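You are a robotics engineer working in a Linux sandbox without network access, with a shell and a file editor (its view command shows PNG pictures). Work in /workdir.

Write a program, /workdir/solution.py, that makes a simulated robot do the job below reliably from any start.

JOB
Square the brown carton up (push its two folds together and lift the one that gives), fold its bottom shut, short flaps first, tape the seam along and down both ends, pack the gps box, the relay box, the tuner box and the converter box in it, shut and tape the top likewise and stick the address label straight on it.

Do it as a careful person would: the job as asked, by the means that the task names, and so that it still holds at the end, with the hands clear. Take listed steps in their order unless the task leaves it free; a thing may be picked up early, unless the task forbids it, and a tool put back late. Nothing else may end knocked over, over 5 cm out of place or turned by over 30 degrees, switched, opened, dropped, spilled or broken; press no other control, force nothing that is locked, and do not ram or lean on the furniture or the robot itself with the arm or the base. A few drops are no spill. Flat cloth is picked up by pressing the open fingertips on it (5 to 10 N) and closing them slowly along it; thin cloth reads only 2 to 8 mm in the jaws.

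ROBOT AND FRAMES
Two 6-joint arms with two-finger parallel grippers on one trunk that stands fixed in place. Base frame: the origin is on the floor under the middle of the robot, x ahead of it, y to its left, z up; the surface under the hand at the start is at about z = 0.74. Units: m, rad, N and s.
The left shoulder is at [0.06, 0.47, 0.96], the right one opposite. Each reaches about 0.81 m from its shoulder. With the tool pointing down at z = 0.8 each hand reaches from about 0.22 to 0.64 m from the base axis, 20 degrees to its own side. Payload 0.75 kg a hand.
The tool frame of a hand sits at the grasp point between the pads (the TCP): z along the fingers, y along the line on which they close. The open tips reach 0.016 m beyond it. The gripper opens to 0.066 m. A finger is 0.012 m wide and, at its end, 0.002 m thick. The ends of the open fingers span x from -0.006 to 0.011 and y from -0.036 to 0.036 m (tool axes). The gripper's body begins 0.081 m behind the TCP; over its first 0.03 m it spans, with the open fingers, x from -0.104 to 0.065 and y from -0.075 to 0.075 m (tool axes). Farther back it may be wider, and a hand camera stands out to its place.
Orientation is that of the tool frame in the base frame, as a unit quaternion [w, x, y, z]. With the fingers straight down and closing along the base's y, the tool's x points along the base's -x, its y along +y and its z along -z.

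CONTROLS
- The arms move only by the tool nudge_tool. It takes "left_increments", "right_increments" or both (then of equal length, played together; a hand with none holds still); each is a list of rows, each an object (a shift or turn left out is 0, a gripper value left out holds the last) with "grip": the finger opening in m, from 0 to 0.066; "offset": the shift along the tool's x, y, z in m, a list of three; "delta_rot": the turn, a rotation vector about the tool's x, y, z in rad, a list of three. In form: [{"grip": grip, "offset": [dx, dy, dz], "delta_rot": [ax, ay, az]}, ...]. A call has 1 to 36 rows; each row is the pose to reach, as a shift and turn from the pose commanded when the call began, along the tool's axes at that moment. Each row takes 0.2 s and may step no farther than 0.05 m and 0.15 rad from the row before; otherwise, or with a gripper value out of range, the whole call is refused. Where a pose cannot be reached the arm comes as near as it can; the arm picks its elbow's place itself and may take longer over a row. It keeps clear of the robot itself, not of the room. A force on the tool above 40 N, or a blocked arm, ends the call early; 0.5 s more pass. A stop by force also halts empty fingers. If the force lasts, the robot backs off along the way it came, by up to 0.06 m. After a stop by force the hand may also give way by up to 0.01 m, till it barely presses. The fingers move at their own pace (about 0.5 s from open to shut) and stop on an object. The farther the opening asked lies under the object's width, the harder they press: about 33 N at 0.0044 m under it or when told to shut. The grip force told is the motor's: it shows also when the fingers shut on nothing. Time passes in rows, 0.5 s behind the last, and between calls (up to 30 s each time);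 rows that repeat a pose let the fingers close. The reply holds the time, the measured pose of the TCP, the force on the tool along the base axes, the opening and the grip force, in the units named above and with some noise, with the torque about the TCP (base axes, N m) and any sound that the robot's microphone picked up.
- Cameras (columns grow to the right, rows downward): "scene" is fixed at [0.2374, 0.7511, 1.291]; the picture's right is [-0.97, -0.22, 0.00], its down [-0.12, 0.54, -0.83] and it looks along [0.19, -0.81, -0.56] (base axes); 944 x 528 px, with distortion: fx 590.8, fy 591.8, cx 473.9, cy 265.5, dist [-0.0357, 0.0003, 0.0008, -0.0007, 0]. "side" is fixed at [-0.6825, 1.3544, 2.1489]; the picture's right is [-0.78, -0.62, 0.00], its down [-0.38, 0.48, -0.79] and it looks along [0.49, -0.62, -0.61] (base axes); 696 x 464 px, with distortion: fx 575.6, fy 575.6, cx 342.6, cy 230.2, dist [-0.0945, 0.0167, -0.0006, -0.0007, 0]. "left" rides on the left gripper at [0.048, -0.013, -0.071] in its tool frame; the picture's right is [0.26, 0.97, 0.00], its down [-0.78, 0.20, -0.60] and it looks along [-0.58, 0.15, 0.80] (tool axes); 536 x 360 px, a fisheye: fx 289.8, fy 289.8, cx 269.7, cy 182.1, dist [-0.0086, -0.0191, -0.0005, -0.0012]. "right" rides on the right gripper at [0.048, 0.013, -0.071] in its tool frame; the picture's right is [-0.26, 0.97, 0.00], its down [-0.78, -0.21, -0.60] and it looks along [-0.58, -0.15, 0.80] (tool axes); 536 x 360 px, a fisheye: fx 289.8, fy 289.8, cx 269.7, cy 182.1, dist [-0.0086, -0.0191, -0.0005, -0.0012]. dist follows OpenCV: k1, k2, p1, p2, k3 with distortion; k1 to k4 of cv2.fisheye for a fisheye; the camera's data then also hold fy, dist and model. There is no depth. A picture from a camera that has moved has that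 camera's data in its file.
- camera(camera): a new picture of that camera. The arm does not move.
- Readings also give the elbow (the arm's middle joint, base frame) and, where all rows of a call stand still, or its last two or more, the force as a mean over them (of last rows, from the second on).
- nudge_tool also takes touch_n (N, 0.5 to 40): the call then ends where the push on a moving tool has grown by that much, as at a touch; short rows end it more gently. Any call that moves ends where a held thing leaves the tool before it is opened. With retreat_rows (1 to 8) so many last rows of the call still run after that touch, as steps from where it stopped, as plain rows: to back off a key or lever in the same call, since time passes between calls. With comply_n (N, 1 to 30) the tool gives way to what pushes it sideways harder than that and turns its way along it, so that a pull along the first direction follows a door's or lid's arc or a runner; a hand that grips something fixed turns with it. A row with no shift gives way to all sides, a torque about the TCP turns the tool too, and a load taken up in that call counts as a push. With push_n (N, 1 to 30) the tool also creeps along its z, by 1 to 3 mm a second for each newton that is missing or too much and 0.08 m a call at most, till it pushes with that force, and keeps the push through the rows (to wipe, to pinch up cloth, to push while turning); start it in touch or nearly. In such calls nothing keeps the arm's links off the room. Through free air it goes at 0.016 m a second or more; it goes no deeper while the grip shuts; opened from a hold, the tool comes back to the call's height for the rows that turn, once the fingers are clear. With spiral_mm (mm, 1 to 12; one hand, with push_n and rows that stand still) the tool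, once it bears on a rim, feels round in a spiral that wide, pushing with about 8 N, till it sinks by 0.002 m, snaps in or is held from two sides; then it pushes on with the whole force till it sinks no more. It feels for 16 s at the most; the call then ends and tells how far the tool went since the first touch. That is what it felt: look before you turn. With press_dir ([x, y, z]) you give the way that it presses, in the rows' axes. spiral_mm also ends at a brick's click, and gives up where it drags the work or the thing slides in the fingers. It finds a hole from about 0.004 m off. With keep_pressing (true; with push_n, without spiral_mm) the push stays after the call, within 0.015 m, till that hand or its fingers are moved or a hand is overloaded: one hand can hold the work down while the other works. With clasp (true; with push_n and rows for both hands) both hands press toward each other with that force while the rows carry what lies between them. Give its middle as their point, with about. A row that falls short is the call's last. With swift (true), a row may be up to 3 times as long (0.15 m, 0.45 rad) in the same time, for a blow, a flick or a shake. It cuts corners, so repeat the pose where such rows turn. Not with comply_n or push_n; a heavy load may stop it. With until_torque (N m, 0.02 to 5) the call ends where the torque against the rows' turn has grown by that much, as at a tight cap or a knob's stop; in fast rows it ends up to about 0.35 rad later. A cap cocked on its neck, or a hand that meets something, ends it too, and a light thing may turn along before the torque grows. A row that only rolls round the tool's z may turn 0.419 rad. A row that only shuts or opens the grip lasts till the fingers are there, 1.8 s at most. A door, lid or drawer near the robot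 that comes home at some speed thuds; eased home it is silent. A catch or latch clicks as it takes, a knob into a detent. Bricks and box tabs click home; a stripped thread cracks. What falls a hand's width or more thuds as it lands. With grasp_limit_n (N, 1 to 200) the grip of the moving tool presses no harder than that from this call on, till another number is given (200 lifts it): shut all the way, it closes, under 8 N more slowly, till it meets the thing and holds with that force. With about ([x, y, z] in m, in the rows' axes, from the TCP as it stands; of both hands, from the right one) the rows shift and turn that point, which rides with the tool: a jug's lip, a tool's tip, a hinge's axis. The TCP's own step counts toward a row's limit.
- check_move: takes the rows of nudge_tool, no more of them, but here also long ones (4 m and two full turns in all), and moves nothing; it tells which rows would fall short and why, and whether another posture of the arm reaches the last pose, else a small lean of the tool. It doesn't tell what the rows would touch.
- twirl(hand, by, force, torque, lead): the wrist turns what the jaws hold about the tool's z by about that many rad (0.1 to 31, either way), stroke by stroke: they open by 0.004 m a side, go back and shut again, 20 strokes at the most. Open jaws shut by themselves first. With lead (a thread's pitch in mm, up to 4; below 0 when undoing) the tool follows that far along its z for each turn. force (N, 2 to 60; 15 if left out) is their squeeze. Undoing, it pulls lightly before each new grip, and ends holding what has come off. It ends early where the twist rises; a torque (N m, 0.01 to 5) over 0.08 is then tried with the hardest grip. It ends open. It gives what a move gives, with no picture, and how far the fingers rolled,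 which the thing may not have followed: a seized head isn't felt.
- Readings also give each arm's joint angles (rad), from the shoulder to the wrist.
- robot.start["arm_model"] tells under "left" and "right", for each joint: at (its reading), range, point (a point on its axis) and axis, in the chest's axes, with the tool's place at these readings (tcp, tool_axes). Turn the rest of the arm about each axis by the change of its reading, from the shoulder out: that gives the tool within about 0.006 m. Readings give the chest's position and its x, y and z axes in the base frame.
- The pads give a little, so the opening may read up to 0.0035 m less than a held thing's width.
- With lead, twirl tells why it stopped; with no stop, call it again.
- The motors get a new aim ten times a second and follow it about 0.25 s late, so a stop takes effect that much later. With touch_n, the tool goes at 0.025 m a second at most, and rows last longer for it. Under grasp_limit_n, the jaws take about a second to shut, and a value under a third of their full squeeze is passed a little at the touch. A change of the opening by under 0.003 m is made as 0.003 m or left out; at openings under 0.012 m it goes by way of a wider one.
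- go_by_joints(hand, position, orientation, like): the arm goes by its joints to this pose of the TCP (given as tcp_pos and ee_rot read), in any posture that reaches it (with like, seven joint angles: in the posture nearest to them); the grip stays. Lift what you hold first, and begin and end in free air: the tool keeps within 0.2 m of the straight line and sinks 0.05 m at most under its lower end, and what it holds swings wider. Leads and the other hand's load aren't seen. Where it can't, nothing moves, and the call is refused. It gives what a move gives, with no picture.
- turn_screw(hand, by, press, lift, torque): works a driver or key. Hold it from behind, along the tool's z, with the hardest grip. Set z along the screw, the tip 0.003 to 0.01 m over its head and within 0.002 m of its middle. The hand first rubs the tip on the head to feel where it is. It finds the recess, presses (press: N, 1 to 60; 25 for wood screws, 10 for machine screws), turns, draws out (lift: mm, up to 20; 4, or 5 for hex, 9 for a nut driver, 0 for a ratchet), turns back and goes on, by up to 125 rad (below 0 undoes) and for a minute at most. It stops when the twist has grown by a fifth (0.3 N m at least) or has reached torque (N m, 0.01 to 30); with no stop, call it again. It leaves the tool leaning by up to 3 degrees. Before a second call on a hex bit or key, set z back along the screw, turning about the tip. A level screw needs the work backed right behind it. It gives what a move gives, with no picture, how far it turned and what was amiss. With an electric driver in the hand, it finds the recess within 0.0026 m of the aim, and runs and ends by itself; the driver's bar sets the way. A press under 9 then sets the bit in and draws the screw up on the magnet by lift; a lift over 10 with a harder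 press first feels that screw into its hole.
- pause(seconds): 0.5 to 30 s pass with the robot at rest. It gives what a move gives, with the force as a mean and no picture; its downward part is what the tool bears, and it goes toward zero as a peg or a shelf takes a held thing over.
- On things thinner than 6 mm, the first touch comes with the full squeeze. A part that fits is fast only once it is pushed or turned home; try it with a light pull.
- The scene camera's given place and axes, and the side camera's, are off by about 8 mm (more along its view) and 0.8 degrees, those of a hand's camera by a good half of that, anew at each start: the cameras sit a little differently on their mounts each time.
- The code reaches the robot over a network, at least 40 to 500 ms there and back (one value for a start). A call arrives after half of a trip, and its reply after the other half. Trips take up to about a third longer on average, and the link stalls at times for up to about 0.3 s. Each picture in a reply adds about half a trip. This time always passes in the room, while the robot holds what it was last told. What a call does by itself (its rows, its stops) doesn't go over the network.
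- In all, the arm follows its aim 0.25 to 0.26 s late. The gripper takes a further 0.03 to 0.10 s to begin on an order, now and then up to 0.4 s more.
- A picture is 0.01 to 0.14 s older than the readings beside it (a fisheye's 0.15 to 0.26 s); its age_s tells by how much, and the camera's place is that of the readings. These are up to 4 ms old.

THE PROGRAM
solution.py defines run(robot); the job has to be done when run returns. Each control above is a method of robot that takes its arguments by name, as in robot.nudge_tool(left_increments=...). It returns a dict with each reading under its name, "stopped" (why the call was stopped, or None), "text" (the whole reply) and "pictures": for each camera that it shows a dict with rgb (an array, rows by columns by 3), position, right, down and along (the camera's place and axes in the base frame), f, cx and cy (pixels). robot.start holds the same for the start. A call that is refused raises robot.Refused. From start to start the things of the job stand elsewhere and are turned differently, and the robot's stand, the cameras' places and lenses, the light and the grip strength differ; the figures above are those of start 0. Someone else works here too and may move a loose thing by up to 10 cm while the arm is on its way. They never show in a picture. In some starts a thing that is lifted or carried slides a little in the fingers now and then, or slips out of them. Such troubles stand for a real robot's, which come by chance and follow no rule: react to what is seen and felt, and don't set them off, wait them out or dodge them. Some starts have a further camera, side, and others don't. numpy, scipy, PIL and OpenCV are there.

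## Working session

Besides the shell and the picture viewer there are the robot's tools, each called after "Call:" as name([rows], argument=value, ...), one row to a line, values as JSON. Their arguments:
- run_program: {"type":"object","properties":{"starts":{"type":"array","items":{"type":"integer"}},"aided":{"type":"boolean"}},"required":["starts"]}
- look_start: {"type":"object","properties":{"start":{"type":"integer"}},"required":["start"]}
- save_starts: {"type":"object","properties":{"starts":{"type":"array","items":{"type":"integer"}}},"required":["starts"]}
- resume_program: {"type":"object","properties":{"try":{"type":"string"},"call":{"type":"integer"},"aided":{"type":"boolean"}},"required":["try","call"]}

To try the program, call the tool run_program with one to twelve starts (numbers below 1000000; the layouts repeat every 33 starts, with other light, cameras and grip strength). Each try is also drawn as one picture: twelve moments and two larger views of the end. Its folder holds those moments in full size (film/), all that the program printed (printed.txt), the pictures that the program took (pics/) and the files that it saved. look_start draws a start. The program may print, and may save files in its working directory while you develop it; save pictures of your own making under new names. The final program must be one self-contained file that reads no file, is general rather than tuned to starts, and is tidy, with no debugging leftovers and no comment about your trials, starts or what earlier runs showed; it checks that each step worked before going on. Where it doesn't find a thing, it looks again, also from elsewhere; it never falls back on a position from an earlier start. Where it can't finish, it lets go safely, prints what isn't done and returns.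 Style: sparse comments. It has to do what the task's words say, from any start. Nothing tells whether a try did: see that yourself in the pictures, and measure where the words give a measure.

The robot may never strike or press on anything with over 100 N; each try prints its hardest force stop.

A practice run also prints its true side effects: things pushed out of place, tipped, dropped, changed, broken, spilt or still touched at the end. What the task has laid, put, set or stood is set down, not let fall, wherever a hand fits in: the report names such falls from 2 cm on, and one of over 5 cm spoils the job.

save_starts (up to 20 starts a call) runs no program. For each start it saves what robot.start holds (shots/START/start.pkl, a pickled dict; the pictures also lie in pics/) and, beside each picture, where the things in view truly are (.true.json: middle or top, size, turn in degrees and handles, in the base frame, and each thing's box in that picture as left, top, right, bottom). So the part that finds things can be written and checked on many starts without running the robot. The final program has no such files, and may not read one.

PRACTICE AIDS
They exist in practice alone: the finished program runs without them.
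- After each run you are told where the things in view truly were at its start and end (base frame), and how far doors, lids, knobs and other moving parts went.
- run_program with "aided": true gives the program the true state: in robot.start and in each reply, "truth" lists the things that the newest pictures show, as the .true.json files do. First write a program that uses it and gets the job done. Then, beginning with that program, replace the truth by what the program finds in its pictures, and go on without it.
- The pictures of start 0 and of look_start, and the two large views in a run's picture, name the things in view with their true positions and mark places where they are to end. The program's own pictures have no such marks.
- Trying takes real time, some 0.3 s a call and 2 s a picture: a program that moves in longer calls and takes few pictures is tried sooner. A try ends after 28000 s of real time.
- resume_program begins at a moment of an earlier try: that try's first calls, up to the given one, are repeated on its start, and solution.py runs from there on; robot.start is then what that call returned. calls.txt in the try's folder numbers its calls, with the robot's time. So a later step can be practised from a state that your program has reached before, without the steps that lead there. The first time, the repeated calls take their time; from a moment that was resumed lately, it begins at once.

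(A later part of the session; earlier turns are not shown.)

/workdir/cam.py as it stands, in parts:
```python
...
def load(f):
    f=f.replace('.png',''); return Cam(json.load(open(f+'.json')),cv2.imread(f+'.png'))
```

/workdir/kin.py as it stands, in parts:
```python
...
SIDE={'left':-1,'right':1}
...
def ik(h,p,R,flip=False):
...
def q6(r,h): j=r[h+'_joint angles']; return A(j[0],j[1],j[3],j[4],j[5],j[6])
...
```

Call:
run_program(starts=[0,8])

```text
start 0: the program ran to its end; ended at 112 s after 62 calls; force stops 0; side effects: none; picture: runs/014_start0/film.png
truly, at the start (base frame, m): brown carton middle [0.408, -0.013, 0.742], turned -90.0 degrees; gps box middle [0.335, 0.333, 0.76], turned -81.0 degrees; brown carton inside top [0.363, -0.013, 0.818], turned -90.0 degrees; relay box middle [0.357, 0.245, 0.757], turned -81.0 degrees; tuner box middle [0.456, 0.355, 0.756], turned -81.0 degrees; converter box middle [0.477, 0.264, 0.762], turned -81.0 degrees; address label middle [0.342, -0.528, 0.815], turned -90.0 degrees; black order tray middle [0.409, 0.299, 0.747], turned -81.0 degrees; brown carton front bottom flap middle [0.319, -0.013, 0.742], turned to 0.0 degrees (shut 90.0, open 0.0); brown carton left wall middle [0.408, 0.022, 0.748], turned to 2.0 degrees (shut 90.0, open 0.0); brown carton left bottom flap middle [0.323, 0.022, 0.748], turned to 0.0 degrees (shut 90.0, open 0.0); brown carton back bottom flap middle [0.319, -0.163, 0.751], turned to 0.0 degrees (shut 90.0, open 0.0); brown carton left top flap middle [0.493, 0.022, 0.748], turned to 0.0 degrees (shut 90.0, open 0.0); brown carton back wall middle [0.408, -0.163, 0.751], turned to 178.0 degrees (shut 90.0, open 0.0); brown carton front top flap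 middle [0.497, -0.013, 0.742], turned to 0.0 degrees (shut 90.0, open 0.0); brown carton back top flap middle [0.497, -0.163, 0.751], turned to 0.0 degrees (shut 90.0, open 0.0)
truly, at the end (base frame, m): brown carton middle [0.408, -0.013, 0.742], turned -90.0 degrees; gps box middle [0.335, 0.333, 0.76], turned -81.0 degrees; brown carton inside top [0.363, -0.013, 0.818], turned -90.0 degrees; relay box middle [0.357, 0.245, 0.757], turned -81.0 degrees; tuner box middle [0.456, 0.355, 0.756], turned -81.0 degrees; converter box middle [0.477, 0.264, 0.762], turned -81.0 degrees; address label middle [0.342, -0.528, 0.815], turned -90.0 degrees; black order tray middle [0.409, 0.299, 0.747], turned -81.0 degrees; red tape gun middle [0.438, -0.378, 0.769], turned 0.0 degrees; brown carton left top flap middle [0.493, 0.022, 0.748], turned to 0.0 degrees (shut 90.0, open 0.0); brown carton front top flap middle [0.497, -0.013, 0.742], turned to 0.0 degrees (shut 90.0, open 0.0); brown carton left wall middle [0.408, 0.022, 0.748], turned to 2.0 degrees (shut 90.0, open 0.0); blue cloth middle [0.731, 0.375, 0.762], its own corners [[0.65, 0.414, 0.749], [0.675, 0.384, 0.741], [0.777, 0.276, 0.741], [0.723, 0.457, 0.746]], 21% lying open; brown carton back top flap middle [0.497, -0.163, 0.751], turned to 0.0 degrees (shut 90.0, open 0.0); carton leaflet middle [0.798, 0.042, 0.873], turned -90.0 degrees; brown carton back wall middle [0.408, -0.163, 0.751], turned to 178.0 degrees (shut 90.0, open 0.0)
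truly, parts that move: brown carton front bottom flap turns from 90 (shut) to 0 (open) degrees: 0 at the start, 0 to 0 on the way, 0 at the end; brown carton left wall turns from 90 (shut) to 0 (open) degrees: 2 at the start, 2 to 2 on the way, 2 at the end; brown carton left bottom flap turns from 90 (shut) to 0 (open) degrees: 0 at the start, 0 to 0 on the way, 0 at the end; brown carton back bottom flap turns from 90 (shut) to 0 (open) degrees: 0 at the start, 0 to 0 on the way, 0 at the end; brown carton left top flap turns from 90 (shut) to 0 (open) degrees: 0 at the start, 0 to 0 on the way, 0 at the end; brown carton back wall turns from 90 (shut) to 0 (open) degrees: 178 at the start, 178 to 178 on the way, 178 at the end; brown carton front top flap turns from 90 (shut) to 0 (open) degrees: 0 at the start, 0 to 0 on the way, 0 at the end; brown carton back top flap turns from 90 (shut) to 0 (open) degrees: 0 at the start, 0 to 0 on the way, 0 at the end
147.40549421310425
t: 111.1 left_tcp_pos: [0.5473, 0.2061, 0.9315] left_ee_rot: [0.5473, 0.2061, 0.9315] [0.5477 0.2057 0.9359] []
t: 112.1 left_tcp_pos: [0.5471, 0.2062, 0.9311] left_ee_rot: [0.492, -0.2987, 1.0153] [ 0.4923 -0.299   1.0188] []

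start 8: the program ran to its end; ended at 105 s after 62 calls; force stops 0; side effects: none; picture: runs/014_start8/film.png
truly, at the start (base frame, m): brown carton middle [0.479, 0.061, 0.742], turned -84.0 degrees; gps box middle [0.557, 0.285, 0.76], turned 75.0 degrees; brown carton inside top [0.435, 0.056, 0.818], turned -84.0 degrees; relay box middle [0.573, 0.374, 0.757], turned 75.0 degrees; tuner box middle [0.437, 0.314, 0.756], turned 75.0 degrees; converter box middle [0.455, 0.406, 0.762], turned 75.0 degrees; address label middle [0.444, -0.521, 0.815], turned -84.0 degrees; brown carton back bottom flap middle [0.405, -0.097, 0.751], turned to 0.0 degrees (shut 90.0, open 0.0); brown carton front bottom flap middle [0.391, 0.052, 0.742], turned to 0.0 degrees (shut 90.0, open 0.0); brown carton back wall middle [0.494, -0.089, 0.751], turned to 178.0 degrees (shut 90.0, open 0.0); brown carton left bottom flap middle [0.391, 0.087, 0.748], turned to 0.0 degrees (shut 90.0, open 0.0); brown carton left wall middle [0.476, 0.096, 0.748], turned to 2.0 degrees (shut 90.0, open 0.0); black order tray middle [0.503, 0.346, 0.747], turned 75.0 degrees; brown carton back top flap middle [0.582, -0.08, 0.751], turned to 0.0 degrees (shut 90.0, open 0.0); brown carton front top flap middle [0.567, 0.069, 0.742], turned to 0.0 degrees (shut 90.0, open 0.0); brown carton left top flap middle [0.56, 0.104, 0.748], turned to 0.0 degrees (shut 90.0, open 0.0)
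truly, at the end (base frame, m): brown carton middle [0.479, 0.061, 0.742], turned -84.0 degrees; gps box middle [0.557, 0.285, 0.76], turned 75.0 degrees; brown carton inside top [0.435, 0.056, 0.818], turned -84.0 degrees; relay box middle [0.573, 0.374, 0.757], turned 75.0 degrees; tuner box middle [0.437, 0.314, 0.756], turned 75.0 degrees; converter box middle [0.455, 0.406, 0.762], turned 75.0 degrees; address label middle [0.444, -0.521, 0.815], turned -84.0 degrees; brown carton left top flap middle [0.56, 0.104, 0.748], turned to 0.0 degrees (shut 90.0, open 0.0); brown carton left wall middle [0.476, 0.096, 0.748], turned to 2.0 degrees (shut 90.0, open 0.0); brown carton front top flap middle [0.567, 0.069, 0.742], turned to 0.0 degrees (shut 90.0, open 0.0); black order tray middle [0.503, 0.346, 0.747], turned 75.0 degrees; red tape gun middle [0.55, -0.304, 0.769], turned 1.0 degrees; brown carton left bottom flap middle [0.391, 0.087, 0.748], turned to 0.0 degrees (shut 90.0, open 0.0); brown carton front bottom flap middle [0.391, 0.052, 0.742], turned to 0.0 degrees (shut 90.0, open 0.0); carton leaflet middle [0.82, 0.098, 0.873], turned -88.0 degrees; brown carton right wall middle [0.497, -0.124, 0.744], turned to 2.0 degrees (shut 90.0, open 0.0)
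truly, parts that move: brown carton back bottom flap turns from 90 (shut) to 0 (open) degrees: 0 at the start, 0 to 0 on the way, 0 at the end; brown carton front bottom flap turns from 90 (shut) to 0 (open) degrees: 0 at the start, 0 to 0 on the way, 0 at the end; brown carton back wall turns from 90 (shut) to 0 (open) degrees: 178 at the start, 178 to 178 on the way, 178 at the end; brown carton left bottom flap turns from 90 (shut) to 0 (open) degrees: 0 at the start, 0 to 0 on the way, 0 at the end; brown carton left wall turns from 90 (shut) to 0 (open) degrees: 2 at the start, 2 to 2 on the way, 2 at the end; brown carton back top flap turns from 90 (shut) to 0 (open) degrees: 0 at the start, 0 to 0 on the way, 0 at the end; brown carton front top flap turns from 90 (shut) to 0 (open) degrees: 0 at the start, 0 to 0 on the way, 0 at the end; brown carton left top flap turns from 90 (shut) to 0 (open) degrees: 0 at the start, 0 to 0 on the way, 0 at the end
124.19876456260681
t: 104.0 left_tcp_pos: [0.5469, 0.2055, 0.9317] left_ee_rot: [0.5469, 0.2055, 0.9317] [0.5483 0.205  0.9353] []
t: 104.9 left_tcp_pos: [0.547, 0.2056, 0.9294] left_ee_rot:  [0.4915, -0.3001, 1.0173] [ 0.4916 -0.3003  1.0196] []
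```

```bash
cd /workdir; ls; cat kin.py; cat lib0.py; cat cam.py
```

```text
cam.py
kin.py
lib0.py
mont.py
pics
pv.py
runs
shots
solution.py
start0
v
import numpy as np, cv2
from scipy.spatial.transform import Rotation as Rot
np.set_printoptions(precision=4, suppress=True, linewidth=200)
def q2R(q): return Rot.from_quat([q[1],q[2],q[3],q[0]]).as_matrix()
def R2q(R):
    q=Rot.from_matrix(R).as_quat(); return [float(q[3]),float(q[0]),float(q[1]),float(q[2])]
def rv(v): return cv2.Rodrigues(np.asarray(v,float))[0]
def logR(R): return Rot.from_matrix(R).as_rotvec()
def rx(a): c,s=np.cos(a),np.sin(a); return np.array([[1,0,0],[0,c,-s],[0,s,c]])
def ry(a): c,s=np.cos(a),np.sin(a); return np.array([[c,0,s],[0,1,0],[-s,0,c]])
def rz(a): c,s=np.cos(a),np.sin(a); return np.array([[c,-s,0],[s,c,0],[0,0,1]])
def Rz(d): return rz(np.radians(d))
def Ry(d): return ry(np.radians(d))
def Rx(d): return rx(np.radians(d))
DOWN=np.diag([-1.,1,-1])
def A(*a): return np.array(a,float)
def unit(v): v=np.asarray(v,float); return v/np.linalg.norm(v)
def frame(z,x=None,y=None):
    z=unit(z)
    if x is not None: y=unit(np.cross(z,x)); x=np.cross(y,z)
    else: x=unit(np.cross(y,z)); y=np.cross(z,x)
    return np.column_stack([x,y,z])
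SIDE={'left':-1,'right':1}
SH={'left':A(0.06,0.47,0.96),'right':A(0.06,-0.47,0.96)}
L1=np.hypot(0.3,0.05955); PH=np.arctan2(0.05955,0.3); L2=0.3; L3=0.1997
LO=A(-3.054,-1.815,0.035,-3.054,-1.8326,-3.054); HI=A(3.054,1.2217,3.1067,3.054,2.199,3.054)
T0=ry(np.pi/2)
def fk(h,q,full=False):
    s=SIDE[h]; R=rz(s*q[0]); 
    e=SH[h]+R@A(np.sin(q[1]+PH),0,np.cos(q[1]+PH))*L1
    R3=R@ry(q[1]+q[2]-np.pi/2); w=e+R3[:,0]*L2
    R6=R3@rx(s*q[3])@ry(q[4])@rx(s*q[5])
    p=w+R6[:,0]*L3
    return (p,R6@T0,e,w) if full else (p,R6@T0)
def ik(h,p,R,flip=False):
    s=SIDE[h]; w=p-R[:,2]*L3-SH[h]; r=np.hypot(w[0],w[1]); d=np.hypot(r,w[2])
    if d>L1+L2-1e-4: return None
    yaw=np.arctan2(w[1],w[0])
    a=np.arccos(np.clip((L1*L1+d*d-L2*L2)/(2*L1*d),-1,1)); b=np.arccos(np.clip((L1*L1+L2*L2-d*d)/(2*L1*L2),-1,1))
    q1=np.pi/2-np.arctan2(w[2],r)-a-PH; q2=np.pi-b+PH
    M=(rz(yaw)@ry(q1+q2-np.pi/2)).T@R@T0.T
    g=-1 if flip else 1
    q4=g*np.arccos(np.clip(M[0,0],-1,1)); q3=np.arctan2(g*M[1,0],-g*M[2,0]); q5=np.arctan2(g*M[0,1],g*M[0,2])
    return A(s*yaw,q1,q2,s*q3,q4,s*q5)
def margin(q): return -1 if q is None else float(np.min(np.minimum(q-LO,HI-q)))
def q6(r,h): j=r[h+'_joint angles']; return A(j[0],j[1],j[3],j[4],j[5],j[6])
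def jac(h,q):
    s=SIDE[h]; R=rz(s*q[0]); e=SH[h]+R@A(np.sin(q[1]+PH),0,np.cos(q[1]+PH))*L1
    R3=R@ry(q[1]+q[2]-np.pi/2); w=e+R3[:,0]*L2; R4=R3@rx(s*q[3]); R5=R4@ry(q[4]); p=w+R5[:,0]*L3
    ax=np.array([s*R[:,2],R[:,1],R[:,1],s*R3[:,0],R4[:,1],s*R5[:,0]]); o=np.array([SH[h],SH[h],e,w,w,w])
    return np.vstack([np.cross(ax,p-o).T,ax.T])
CAMP={'left':A(0.048,-0.013,-0.071),'right':A(0.048,0.013,-0.071)}
CAMA={'left':unit([-0.58,0.15,0.80]),'right':unit([-0.58,-0.15,0.80])}
def aim(h,target,dist,R):
    return np.asarray(target)-R@(CAMP[h]+CAMA[h]*dist),R
class Bot:
    def __init__(s,robot):
        s.r=robot; s.log=[]; s.last=robot.start
        s.cmd={h:s.meas(h) for h in ('left','right')}
    def meas(s,h): return np.array(s.last[h+'_tcp_pos']), q2R(s.last[h+'_ee_rot'])
    def play(s,path,verbose=True,**opts):
        N=max(len(v) for v in path.values())
        for h in path:
            path[h]=path[h]+[path[h][-1]]*(N-len(path[h]))
            m=[max(margin(ik(h,p,R,f)) for f in (0,1)) for p,R,g in path[h]]
            if min(m)<0: print('UNREACHABLE',h,int(np.argmin(m)),len(m),path[h][int(np.argmin(m))][0]); return None
        for a in range(0,N,36):
            kw=dict(opts)
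            for h in path:
                p0,R0=s.cmd[h]; rows=[]
                for p,R,g in path[h][a:a+36]:
                    row={'offset':(R0.T@(p-p0)).tolist(),'delta_rot':logR(R0.T@R).tolist()}
                    if g is not None: row['grip']=float(g)
                    rows.append(row)
                kw[h+'_increments']=rows
                s.cmd[h]=(p,R)
            s.last=s.r.nudge_tool(**kw)
            s.log.append(({k:v for k,v in s.last.items() if k not in('text','pictures')},dict(s.cmd)))
            extra={k:v for k,v in s.last.items() if k not in s.r.start and 'allow a turn' not in k}
            if extra: print('EXTRA',extra)
            if any('out of reach' in k for k in extra):
                for h in path: s.cmd[h]=s.meas(h)
                break
            if s.last['stopped']:
                print('STOPPED',s.last['stopped'])
                for h in path: s.cmd[h]=s.meas(h)
                break
        if verbose:
            for h in path: s.show(h)
        return s.last
    def show(s,h):
        p,R=s.meas(h); pc,Rc=s.cmd[h]
        print(h,'t',s.last['t'],'p',p,'err',((p-pc)*1000).round(1),'rerr',np.degrees(logR(R@Rc.T)).round(1),'F',s.last[h+'_ft_force'],'w',s.last[h+'_gripper_width'])
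    def move(s,step=0.03,rstep=0.12,hold=1,verbose=True,opts={},**tg):
        n=1
        for h,(p,R,*g) in tg.items():
            p0,R0=s.cmd[h]
            n=max(n,int(np.ceil(np.linalg.norm(p-p0)/step)),int(np.ceil(np.linalg.norm(logR(R0.T@R))/rstep)))
        path={h:[] for h in tg}
        for h,(p,R,*g) in tg.items():
            p0,R0=s.cmd[h]; w=logR(R0.T@R)
            for i in list(range(1,n+1))+[n]*hold: path[h].append((p0+(p-p0)*i/n,R0@rv(w*i/n),g[0] if g else None))
        return s.play(path,verbose,**opts)
    def save(s):
        import pickle; pickle.dump(s.log,open('log.pkl','wb'))
    def cam(s,*names):
        for n in names: r=s.r.camera(camera=n)
        return r
    def carton(s,r=None):
        T=(r or s.last).get('truth',[])
        print('   ',' '.join('%s=%s'%(''.join(w[0] for w in t['name'].split()[2:]) if 'back' not in t['name'] else 'k'+''.join(w[0] for w in t['name'].split()[3:]),t['now']) for t in sorted(T,key=lambda t:t['name']) if 'now' in t and abs(t['now'])>0.5),[(t['centre'],t['yaw'],t['tilt']) for t in T if t['name']=='brown carton'])
def tool(az,pitch,roll=0):
    return Rz(az)@Ry(pitch-90)@DOWN@Rz(roll)
def tip(p,R,g=None):
    return (A(*p)-R[:,2]*0.016,R)+(() if g is None else (g,))

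def servo(b,n=2,gain=1.0,tol=0.001,**tg):
    b.move(verbose=False,**tg)
    for i in range(n):
        new={}
        for h,(p,R,*g) in tg.items():
            e=p-b.meas(h)[0]
            if np.linalg.norm(e)>tol: new[h]=(b.cmd[h][0]+e*gain,R)
        if not new: break
        b.move(verbose=False,hold=0,**new)
    for h in tg: print(h,'servo err',((b.meas(h)[0]-tg[h][0])*1e3).round(1))

def rel(b,h,d,R=None,g=None): return (b.cmd[h][0]+A(*d),b.cmd[h][1] if R is None else R)+(() if g is None else (g,))
def tru(b,name,r=None):
    return next((t for t in (r or b.last)['truth'] if t['name']==name),None)
def ang(b):
    for n in ('left','right'):
        t=tru(b,'brown carton %s wall'%n)
        if t: return t['now']
    return 180-tru(b,'brown carton back wall')['now']
import json
from kin import *
class Cam:
    def __init__(s,d,img=None):
        s.p=np.array(d['position'],float); M=np.column_stack([d['right'],d['down'],d['along']]); U,_,V=np.linalg.svd(M); s.R=U@V
        s.f=np.array([d['f'],d.get('fy',d['f'])]); s.c=np.array([d['cx'],d['cy']]); s.k=np.array(d['dist'],float); s.fish=d['model']=='fisheye'; s.img=img
    def proj(s,P):
        X=(np.asarray(P,float)-s.p)@s.R; r=np.hypot(X[...,0],X[...,1])+1e-12; k=s.k
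        if s.fish:
            t=np.arctan2(r,X[...,2]); t=np.minimum(t,1.35); t2=t*t; u=X[...,:2]*(t*(1+t2*(k[0]+t2*(k[1]+t2*(k[2]+t2*k[3]))))/r)[...,None]
        else:
            x,y=X[...,0]/X[...,2],X[...,1]/X[...,2]; r2=x*x+y*y; g=1+r2*(k[0]+r2*(k[1]+r2*k[4]))
            u=np.stack([x*g+2*k[2]*x*y+k[3]*(r2+2*x*x),y*g+k[2]*(r2+2*y*y)+2*k[3]*x*y],-1)
        return u*s.f+s.c
    def ray(s,uv):
        u=(np.asarray(uv,float)-s.c)/s.f; k=s.k
        if s.fish:
            r=np.hypot(u[...,0],u[...,1])+1e-12; t=r.copy()
            for _ in range(10): t2=t*t; t=r/(1+t2*(k[0]+t2*(k[1]+t2*(k[2]+t2*k[3]))))
            d=np.concatenate([u*(np.sin(t)/r)[...,None],np.cos(t)[...,None]],-1)
        else:
            x=u.copy()
            for _ in range(8):
                r2=(x*x).sum(-1); a,b=x[...,0],x[...,1]
                x=(u-np.stack([2*k[2]*a*b+k[3]*(r2+2*a*a),k[2]*(r2+2*b*b)+2*k[3]*a*b],-1))/(1+r2*(k[0]+r2*(k[1]+r2*k[4])))[...,None]
            d=np.concatenate([x,np.ones(x.shape[:-1]+(1,))],-1); d/=np.linalg.norm(d,axis=-1,keepdims=True)
        return d@s.R.T
    def at_z(s,uv,z):
        d=s.ray(uv); return s.p+d*((z-s.p[2])/d[...,2])[...,None]
    def rect(s,o,u,v,w,h,res):
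        i,j=np.meshgrid(np.arange(int(w/res)),np.arange(int(h/res)))
        P=np.asarray(o)+i[...,None]*res*np.asarray(u,float)+j[...,None]*res*np.asarray(v,float)
        m=s.proj(P).astype(np.float32); return cv2.remap(s.img,m[...,0],m[...,1],cv2.INTER_CUBIC)
def load(f):
    f=f.replace('.png',''); return Cam(json.load(open(f+'.json')),cv2.imread(f+'.png'))
```

```bash
cd /workdir; ls runs; tail -60 solution.py; cat mont.py pv.py; ls shots/0 shots/0/pics; cat shots/0/pics/000_scene.true.json | head -c 6000
```

```text
003_start0
004_start0
005_start0
006_start0
007_start0
008_start0
009_start0
010_start0
011_start0
012_start29
013_start29
014_start0
014_start8
        path={h:[] for h in tg}
        for h,(p,R,*g) in tg.items():
            p0,R0=s.cmd[h]; w=logR(R0.T@R)
            for i in list(range(1,n+1))+[n]*hold: path[h].append((p0+(p-p0)*i/n,R0@rv(w*i/n),g[0] if g else None))
        return s.play(path,verbose,**opts)
    def save(s):
        import pickle; pickle.dump(s.log,open('log.pkl','wb'))
    def cam(s,*names):
        for n in names: r=s.r.camera(camera=n)
        return r
    def carton(s,r=None):
        T=(r or s.last).get('truth',[])
        print('   ',' '.join('%s=%s'%(''.join(w[0] for w in t['name'].split()[2:]) if 'back' not in t['name'] else 'k'+''.join(w[0] for w in t['name'].split()[3:]),t['now']) for t in sorted(T,key=lambda t:t['name']) if 'now' in t and abs(t['now'])>0.5),[(t['centre'],t['yaw'],t['tilt']) for t in T if t['name']=='brown carton'])
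def tool(az,pitch,roll=0):
    return Rz(az)@Ry(pitch-90)@DOWN@Rz(roll)
def tip(p,R,g=None):
    return (A(*p)-R[:,2]*0.016,R)+(() if g is None else (g,))

def servo(b,n=2,gain=1.0,tol=0.001,**tg):
    b.move(verbose=False,**tg)
    for i in range(n):
        new={}
        for h,(p,R,*g) in tg.items():
            e=p-b.meas(h)[0]
            if np.linalg.norm(e)>tol: new[h]=(b.cmd[h][0]+e*gain,R)
        if not new: break
        b.move(verbose=False,hold=0,**new)
    for h in tg: print(h,'servo err',((b.meas(h)[0]-tg[h][0])*1e3).round(1))

def rel(b,h,d,R=None,g=None): return (b.cmd[h][0]+A(*d),b.cmd[h][1] if R is None else R)+(() if g is None else (g,))
def tru(b,name,r=None):
    return next((t for t in (r or b.last)['truth'] if t['name']==name),None)
def ang(b):
    for n in ('left','right'):
        t=tru(b,'brown carton %s wall'%n)
        if t: return t['now']
    return 180-tru(b,'brown carton back wall')['now']
def run(robot):
    b=Bot(robot)
    rng=np.random.default_rng(0)
    cur={h:(b.cmd[h][0].copy(),0,90,0) for h in SIDE}
    import time
    t0=time.time()
    for i in range(60):
        tg={}
        for h in SIDE:
            s=SIDE[h]
            while True:
                big=i%3==0
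                p0,az0,pi0,ro0=cur[h]
                if big: c=(A(rng.uniform(0.3,0.55),-s*rng.uniform(0.16,0.4),rng.uniform(0.9,1.05)),s*rng.uniform(0,70),rng.uniform(45,100),rng.uniform(-40,40))
                else: c=(p0+rng.normal(0,0.012,3),az0+rng.normal(0,2),pi0+rng.normal(0,2),ro0+rng.normal(0,2))
                if margin(ik(h,c[0],tool(*c[1:])))>0.1 and ik(h,c[0],tool(*c[1:]))[4]>0.3 and ik(h,c[0],tool(*c[1:]))[2]>0.6: break
            cur[h]=c; tg[h]=(c[0],tool(*c[1:]))
        b.move(verbose=False,hold=1,**tg)
    print(time.time()-t0)
    for h in SIDE:
        p,R=b.meas(h)
        r=robot.go_by_joints(hand=h,position=p.tolist(),orientation=R2q(R)); print(r['text'][:60].replace('\n',' '),r[h+'_tcp_pos'],p,[k for k in r if k not in robot.start])
    b.save()
import cv2, numpy as np, sys
def mont(ims, cols, w=None, labels=None):
    out=[]
    for i,im in enumerate(ims):
        if isinstance(im,str): im=cv2.imread(im)
        if w: im=cv2.resize(im,(w,int(im.shape[0]*w/im.shape[1])),interpolation=cv2.INTER_AREA if w<im.shape[1] else cv2.INTER_CUBIC)
        im=im.copy()
        if labels: cv2.putText(im,str(labels[i]),(5,20),0,0.6,(0,255,255),2)
        out.append(im)
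    H=max(i.shape[0] for i in out); W=max(i.shape[1] for i in out)
    rows=(len(out)+cols-1)//cols
    M=np.zeros((rows*H,cols*W,3),np.uint8)
    for k,im in enumerate(out):
        M[(k//cols)*H:(k//cols)*H+im.shape[0],(k%cols)*W:(k%cols)*W+im.shape[1]]=im
    return M
import sys,glob,os
from mont import *
# usage: pv.py [run|-] first last cols width
run=sys.argv[1] if len(sys.argv)>1 and sys.argv[1]!='-' else sorted(glob.glob('runs/*'))[-1]
if not run.startswith('runs'): run=sorted(glob.glob('runs/%s*'%run))[-1]
f=sorted(glob.glob(run+'/pics/*.png')); f=[x for x in f if '/000_' not in x]
if len(sys.argv)>6: f=[x for x in f if any(k in x.split('/')[-1] for k in sys.argv[6].split(','))]
a=int(sys.argv[2]) if len(sys.argv)>2 else 0; b=int(sys.argv[3]) if len(sys.argv)>3 else 12
c=int(sys.argv[4]) if len(sys.argv)>4 else 3; w=int(sys.argv[5]) if len(sys.argv)>5 else 536
print(run,len(f)); f=f[a:b]
cv2.imwrite('v/a.png',mont(f,c,w,[x.split('/')[-1][:-4] for x in f]))
shots/0:
pics
start.pkl

shots/0/pics:
000_left.json
000_left.png
000_left.true.json
000_right.json
000_right.png
000_right.true.json
000_scene.json
000_scene.png
000_scene.true.json
000_side.json
000_side.png
000_side.true.json
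{"time_s": 0.0, "things": [{"name": "brown carton", "centre": [0.408, -0.013, 0.742], "size": [0.22, 0.101, 0.004], "yaw": -90.0, "tilt": 0, "foot_top_z": [0.74, 0.743], "box": [424, 313, 492, 326]}, {"name": "gps box", "centre": [0.335, 0.333, 0.76], "size": [0.056, 0.052, 0.032], "yaw": -81.0, "tilt": 0, "foot_top_z": [0.744, 0.776], "box": [443, 416, 492, 476]}, {"name": "brown carton inside", "top": [0.363, -0.013, 0.818], "size": [0.208, 0.138], "yaw": -90.0}, {"name": "relay box", "centre": [0.357, 0.245, 0.757], "size": [0.052, 0.078, 0.026], "yaw": -81.0, "tilt": 0, "foot_top_z": [0.744, 0.77], "box": [434, 366, 499, 413]}, {"name": "tuner box", "centre": [0.456, 0.355, 0.756], "size": [0.036, 0.098, 0.024], "yaw": -81.0, "tilt": 0, "foot_top_z": [0.744, 0.768], "box": [314, 422, 407, 466]}, {"name": "converter box", "centre": [0.477, 0.264, 0.762], "size": [0.046, 0.07, 0.036], "yaw": -81.0, "tilt": 0, "foot_top_z": [0.744, 0.78], "box": [339, 358, 403, 406]}, {"name": "address label", "centre": [0.342, -0.528, 0.815], "size": [0.076, 0.114, 0.0], "yaw": -90.0, "tilt": 0, "foot_top_z": [0.814, 0.816], "box": [524, 121, 578, 137]}, {"name": "black order tray", "centre": [0.409, 0.299, 0.747], "size": [0.2, 0.27, 0.014], "yaw": -81.0, "tilt": 0, "foot_top_z": [0.74, 0.754], "box": [282, 355, 528, 499]}, {"name": "brown carton front bottom flap", "centre": [0.319, -0.013, 0.742], "handles": [[0.289, 0.023, 0.742]], "moves": "turns", "axis": [0.0, 1.0, 0.0], "pivot": [0.357, -0.013, 0.742], "now": 0.0, "shut_open": [90.0, 0.0], "box": [491, 253, 557, 332]}, {"name": "brown carton left wall", "centre": [0.408, 0.022, 0.748], "moves": "turns", "axis": [-1.0, 0.0, 0.0], "pivot": [0.408, -0.053, 0.749], "now": 2.0, "shut_open": [90.0, 0.0], "box": [426, 257, 506, 323]},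 {"name": "brown carton left bottom flap", "centre": [0.323, 0.022, 0.748], "handles": [[0.293, -0.002, 0.749]], "moves": "turns", "axis": [0.0, -1.0, 0.03], "pivot": [0.361, 0.022, 0.748], "now": 0.0, "shut_open": [90.0, 0.0], "box": [488, 266, 550, 329]}, {"name": "brown carton back bottom flap", "centre": [0.319, -0.163, 0.751], "handles": [[0.289, -0.199, 0.751]], "moves": "turns", "axis": [0.0, -1.0, 0.0], "pivot": [0.357, -0.163, 0.751], "now": 0.0, "shut_open": [90.0, 0.0], "box": [508, 205, 565, 271]}, {"name": "brown carton left top flap", "centre": [0.493, 0.022, 0.748], "handles": [[0.523, 0.022, 0.748]], "moves": "turns", "axis": [0.0, 1.0, -0.03], "pivot": [0.455, 0.022, 0.748], "now": 0.0, "shut_open": [90.0, 0.0], "box": [380, 253, 451, 313]}, {"name": "brown carton back wall", "centre": [0.408, -0.163, 0.751], "moves": "turns", "axis": [-1.0, 0.0, 0.0], "pivot": [0.408, -0.273, 0.749], "now": 178.0, "shut_open": [90.0, 0.0], "box": [449, 198, 528, 266]}, {"name": "brown carton front top flap", "centre": [0.497, -0.013, 0.742], "handles": [[0.527, -0.013, 0.742]], "moves": "turns", "axis": [0.0, -1.0, 0.0], "pivot": [0.459, -0.013, 0.742], "now": 0.0, "shut_open": [90.0, 0.0], "box": [377, 252, 449, 315]}, {"name": "brown carton back top flap", "centre": [0.497, -0.163, 0.751], "handles": [[0.527, -0.163, 0.751]], "moves": "turns", "axis": [0.0, 1.0, 0.0], "pivot": [0.459, -0.163, 0.751], "now": 0.0, "shut_open": [90.0, 0.0], "box": [408, 197, 476, 257]}]}
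```

View /workdir/start0/pics/000_scene.png

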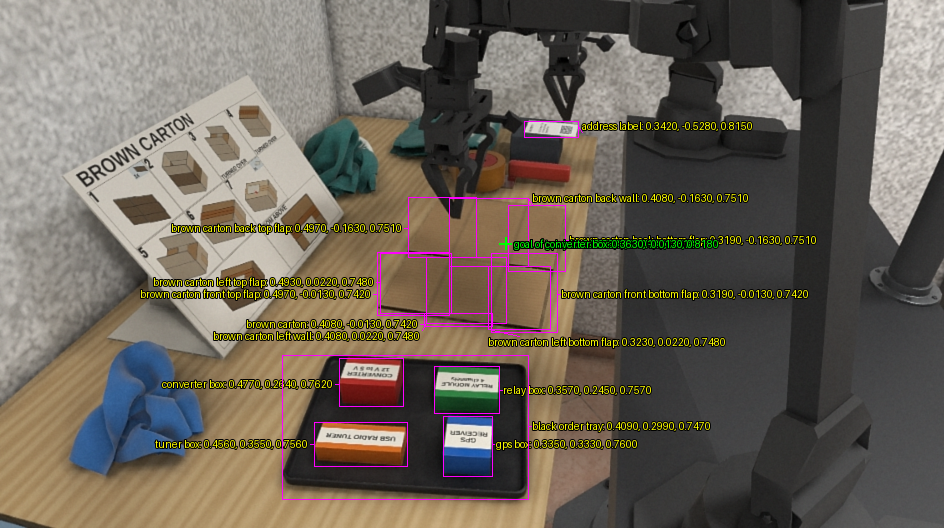

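```bash
cd /workdir; cat > an1.py <<'E'
import pickle
from kin import *
for run in ['014_start0','014_start8']:
    L=pickle.load(open('runs/%s/log.pkl'%run,'rb'))
    for h in SIDE:
        print(run,h)
        prev=None
        for r,c in L[:24]:
            qm=q6(r,h); qc=ik(h,*c[h])
            if prev is not None: print((1000*(qc-prev)).round(0),(1000*(qm-qc)).round(1),np.array(r[h+'_ft_force']))
            prev=qc
E
python3 an1.py | head -60
```

```text
014_start0 left
[  42.  -60.  153.  -11. -108.   33.] [-2.1 16.7 -7.3  8.7  9.3 -7.9] [ 4.2 -3.  -0.3]
[-12.  29. -15.  -8. -29. -49.] [  1.3 -11.6   5.3   4.5  11.3   1.7] [-2.6  2.2 -0.3]
[-346. -518.  179.   71.  143.   96.] [ -8.9  12.9   2.5  13.4   2.8 -12.8] [ 1.4 -0.2 -1.4]
[ -64.   59.  -81.   25.   28. -133.] [-3.4 -9.  13.4  5.4 -6.6 -1.6] [-3.4  1.  -1.8]
[ 42.  -3. -68. -11.  80.  41.] [-7.8 -3.6  2.9  9.   4.5 -7.5] [-1.9  0.9 -1.4]
[ -20.  -28.  333.    5. -268. -989.] [ 1.5 10.5 -2.4  6.3  3.5 -4.6] [ 3.3 -1.1  0.3]
[ 48.  22.  26. -19. -33.  31.] [-4.7 -6.9 -7.3  9.6 10.4 -7.5] [-0.6 -1.1  1. ]
[-50. -26.  30.  32. -43. -37.] [ -4.6  14.3  -8.8  11.1   8.9 -12. ] [4.5 0.4 0.4]
[ 333. -198.   83. -129.  236. 2230.] [-6.2  1.5 -2.4  3.2 -1.1 -5.9] [ 3.5 -1.3  1.4]
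[-63.   3. -35.   5.  33.  14.] [ -2.4  -3.1  13.5   7.5  -4.3 -10.7] [-0.5 -0.2 -2.3]
[ 14. -44.  25.  -5.  21.  24.] [ -7.    3.2  -3.7   9.6  -4.6 -10.4] [ 1.9 -1.7  0.5]
[  266.   536.  -589.     2.    32. -1421.] [-3.8 -4.7  5.9 -1.9 -1.2 -1.4] [-3.5  4.  -1.1]
[-15.  66. -77.  27.  69. -27.] [ 2.2 -5.3  6.  -3.  -2.2 -3.9] [-4.1  2.8 -0.6]
[-16. -17.   3. -18. -34. -54.] [ 0.  12.1 -4.5  2.8 15.2  0.1] [-1.5  2.6 -1.2]
[-336.   42.    2.   -6. -229.  402.] [ 0.3 -6.   6.   8.7 10.  -6.3] [-3.4  1.1 -1. ]
[ 33. -48.  96. -23. -67.  85.] [ -5.3  20.4  -3.5  12.5   2.1 -14.2] [ 5.3 -2.2  0. ]
[-17. -51.  73. -31. -44.  58.] [ -2.7  17.3  -4.9  15.9   6.2 -16.2] [ 4.7 -1.1 -0.1]
[  -38.   -85.   370.   450.  -369. -1265.] [ 6.4 13.3 -4.7 -3.3 -0.5  7.6] [ 3.6 -2.2 -0.2]
[ -88.   39.   28.  192.  -53. -252.] [ 5.5 -4.9 -3.2  4.1  0.8 -0.5] [-0.2  0.1  2.1]
[ -3.  47. -46. -31. -44. 142.] [  4.1  -5.4   8.   18.6   3.  -13.3] [-2.6  1.2  0.8]
[  69. -391.  317. -448.  126.  901.] [ -4.3   9.2  -1.7   9.9  -5.7 -10.7] [ 2.6 -0.4 -0.8]
[  69. -108.  -11.  -63.   89.  194.] [ -6.4   7.7   9.   10.   -5.3 -12.7] [-0.2  0.1 -3.2]
[   0.  -22.   62.   17. -143.  -34.] [-6.8  7.5 -4.3  8.9  3.4 -7. ] [ 4.1 -1.5  0.5]
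014_start0 right
[ 16.  20. -23.  18. -12. -23.] [ -4.9 -11.3  17.8  10.5  -2.2   0.2] [-3.8 -1.3  0. ]
[  7. -35.  56.  -6. -16.   1.] [-6.9 15.9  0.7 14.1 -2.4 -1.1] [ 5.3  1.1 -0.2]
[  23.  -85.  294.  517. -574.  671.] [ -8.4  16.6  -2.2  19.3   7.2 -23.3] [ 4.3  1.3 -0.2]
[ 10. -49.  62.  66. -24. -88.] [-6.5 11.4 -0.9 12.5  7.5 -8.7] [ 4.6  1.8 -0.1]
[ 39.  45. -88. -80. -19. 194.] [ -9.   -8.   13.8  21.8   8.8 -15.9] [-3.7 -1.6 -0.5]
[ -55.  267. -625. -449.  538.  901.] [-3.4 -5.9 16.1 12.6 -2.5 -9.8] [-4.7 -0.9 -1.7]
[ 40.  -9.  29.   9. -33. -44.] [-6.4  5.4 -9.6 14.8  8.4 -1.6] [1.9 0.8 1.5]
[ 25.  60. -93. -25.  58.  25.] [-8.1 -6.4 15.  17.3 -7.1 -5.7] [-5.  -1.9 -1.2]
[ -29.  -13. -106.  -44.  397. -409.] [-4.5  5.4 15.3 15.8 -7.2 -0.5] [-1.8 -0.7 -1.3]
[-14. -40. 119.  -6. -98. -60.] [-2.3 23.9 -7.4 15.3  9.7  2.4] [6.6 1.9 2.8]
[ 12.  93. -53.   3. -29. -16.] [ -7.1 -10.   22.1  13.2  -4.4  -0.2] [-5.2 -2.  -2.1]
[ -79. -754. 1327.   86. -954.  135.] [ -2.8   8.   -0.4  25.5   1.5 -23.7] [4.1 1.6 0.4]
[ -83.  -37.  -55.   34.  139. -126.] [ -3.8   3.4  15.9  21.9  -1.2 -19.3] [-0.2  0.9 -2.4]
[ 30. -70.  61. -39.  24.  85.] [ -1.5   1.5  -0.6  17.4  -4.2 -11.4] [3.5 0.5 0.1]
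[  12.  121. -351.  -96.  495. 1209.] [ -1.  -11.9  18.6  12.6  -9.2 -13.5] [-3.3 -0.3 -2.2]
[ 55. -58.  17.  -1.  46.  26.] [-13.6   2.6   1.2  16.4  -7.7 -18.3] [2.9 1.9 1.4]
[ 39. -18.  17. -15. -26. 169.] [-11.5   4.6   2.6  18.2  -3.1 -12.7] [3.5 0.7 1.8]
[  155.   367.  -439.   -71.   -74. -1120.] [-8.6 -6.2 11.5 10.6  2.9 -0.2] [-3.7 -2.1 -2.2]
[  16. -116.   77.    9.   68.    4.] [-10.6   6.9   4.1  10.1 -10.   -8.1] [4.4 2.2 0.1]
[ -9.  20. -68.  10.  75.  46.] [ -2.4 -12.7  16.1  11.7  -3.1  -9.8] [-3.8 -1.4 -2. ]
[ 134.  186.  280.   71. -282. -808.] [ -7.1 -13.9   0.3   8.6   1.6  -6.8] [1.9 1.1 1.2]
[ 15. -53.  68.  11. -59.  85.] [ -5.5  11.3  -7.    7.1   6.4 -10.1] [3.6 2.  0.2]
[-10. -60. 107.  12. -87. -93.] [ 1.2 10.1 -8.8  8.8  6.1 -7.4] [ 2.8  2.5 -0.8]
014_start8 left
[  42.  -60.  153.  -11. -108.   33.] [-2.1 17.7 -6.3 -2.3  4.3 -4.9] [ 4.3 -3.8 -1.7]
[-12.  29. -15.  -8. -29. -49.] [ 1.3 -5.6  1.3  4.5 12.3  0.7] [-3.6  1.9  0.9]
[-346. -518.  179.   71.  143.   96.] [-1.9 16.9  1.5  1.4 -4.2 -3.8] [ 2.1 -0.6 -1.1]
[ -64.   59.  -81.   25.   28. -133.] [-2.4 -9.  12.4  4.4 -9.6 -2.6] [-3.1  0.6 -1.3]
[ 42.  -3. -68. -11.  80.  41.] [-2.8 -1.6  2.9  4.   0.5 -2.5] [-2.9  0.7 -2.2]
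[ -20.  -28.  333.    5. -268. -989.] [ 0.5  8.5 -0.4  4.3  0.5  0.4] [ 3.3 -0.6 -0.3]
[ 48.  22.  26. -19. -33.  31.] [ 1.3 -9.9 -0.3  2.6 -1.6 -4.5] [ 0.9 -0.4  2.3]
[-50. -26.  30.  32. -43. -37.] [ 2.4  9.3  1.2  0.1 -2.1 -3. ] [ 4.1 -0.7  0.8]
[ 333. -198.   83. -129.  236. 2230.] [-6.2  8.5 -2.4  0.2 -4.1 -7.9] [ 1.7 -1.2 -0.6]
[-63.   3. -35.   5.  33.  14.] [-2.4  3.9  9.5  0.5 -7.3 -3.7] [ 1.9 -1.  -2.8]
[ 14. -44.  25.  -5.  21.  24.] [-6.  10.2 -4.7  3.6 -7.6 -8.4] [ 2.4 -1.8  1. ]
```

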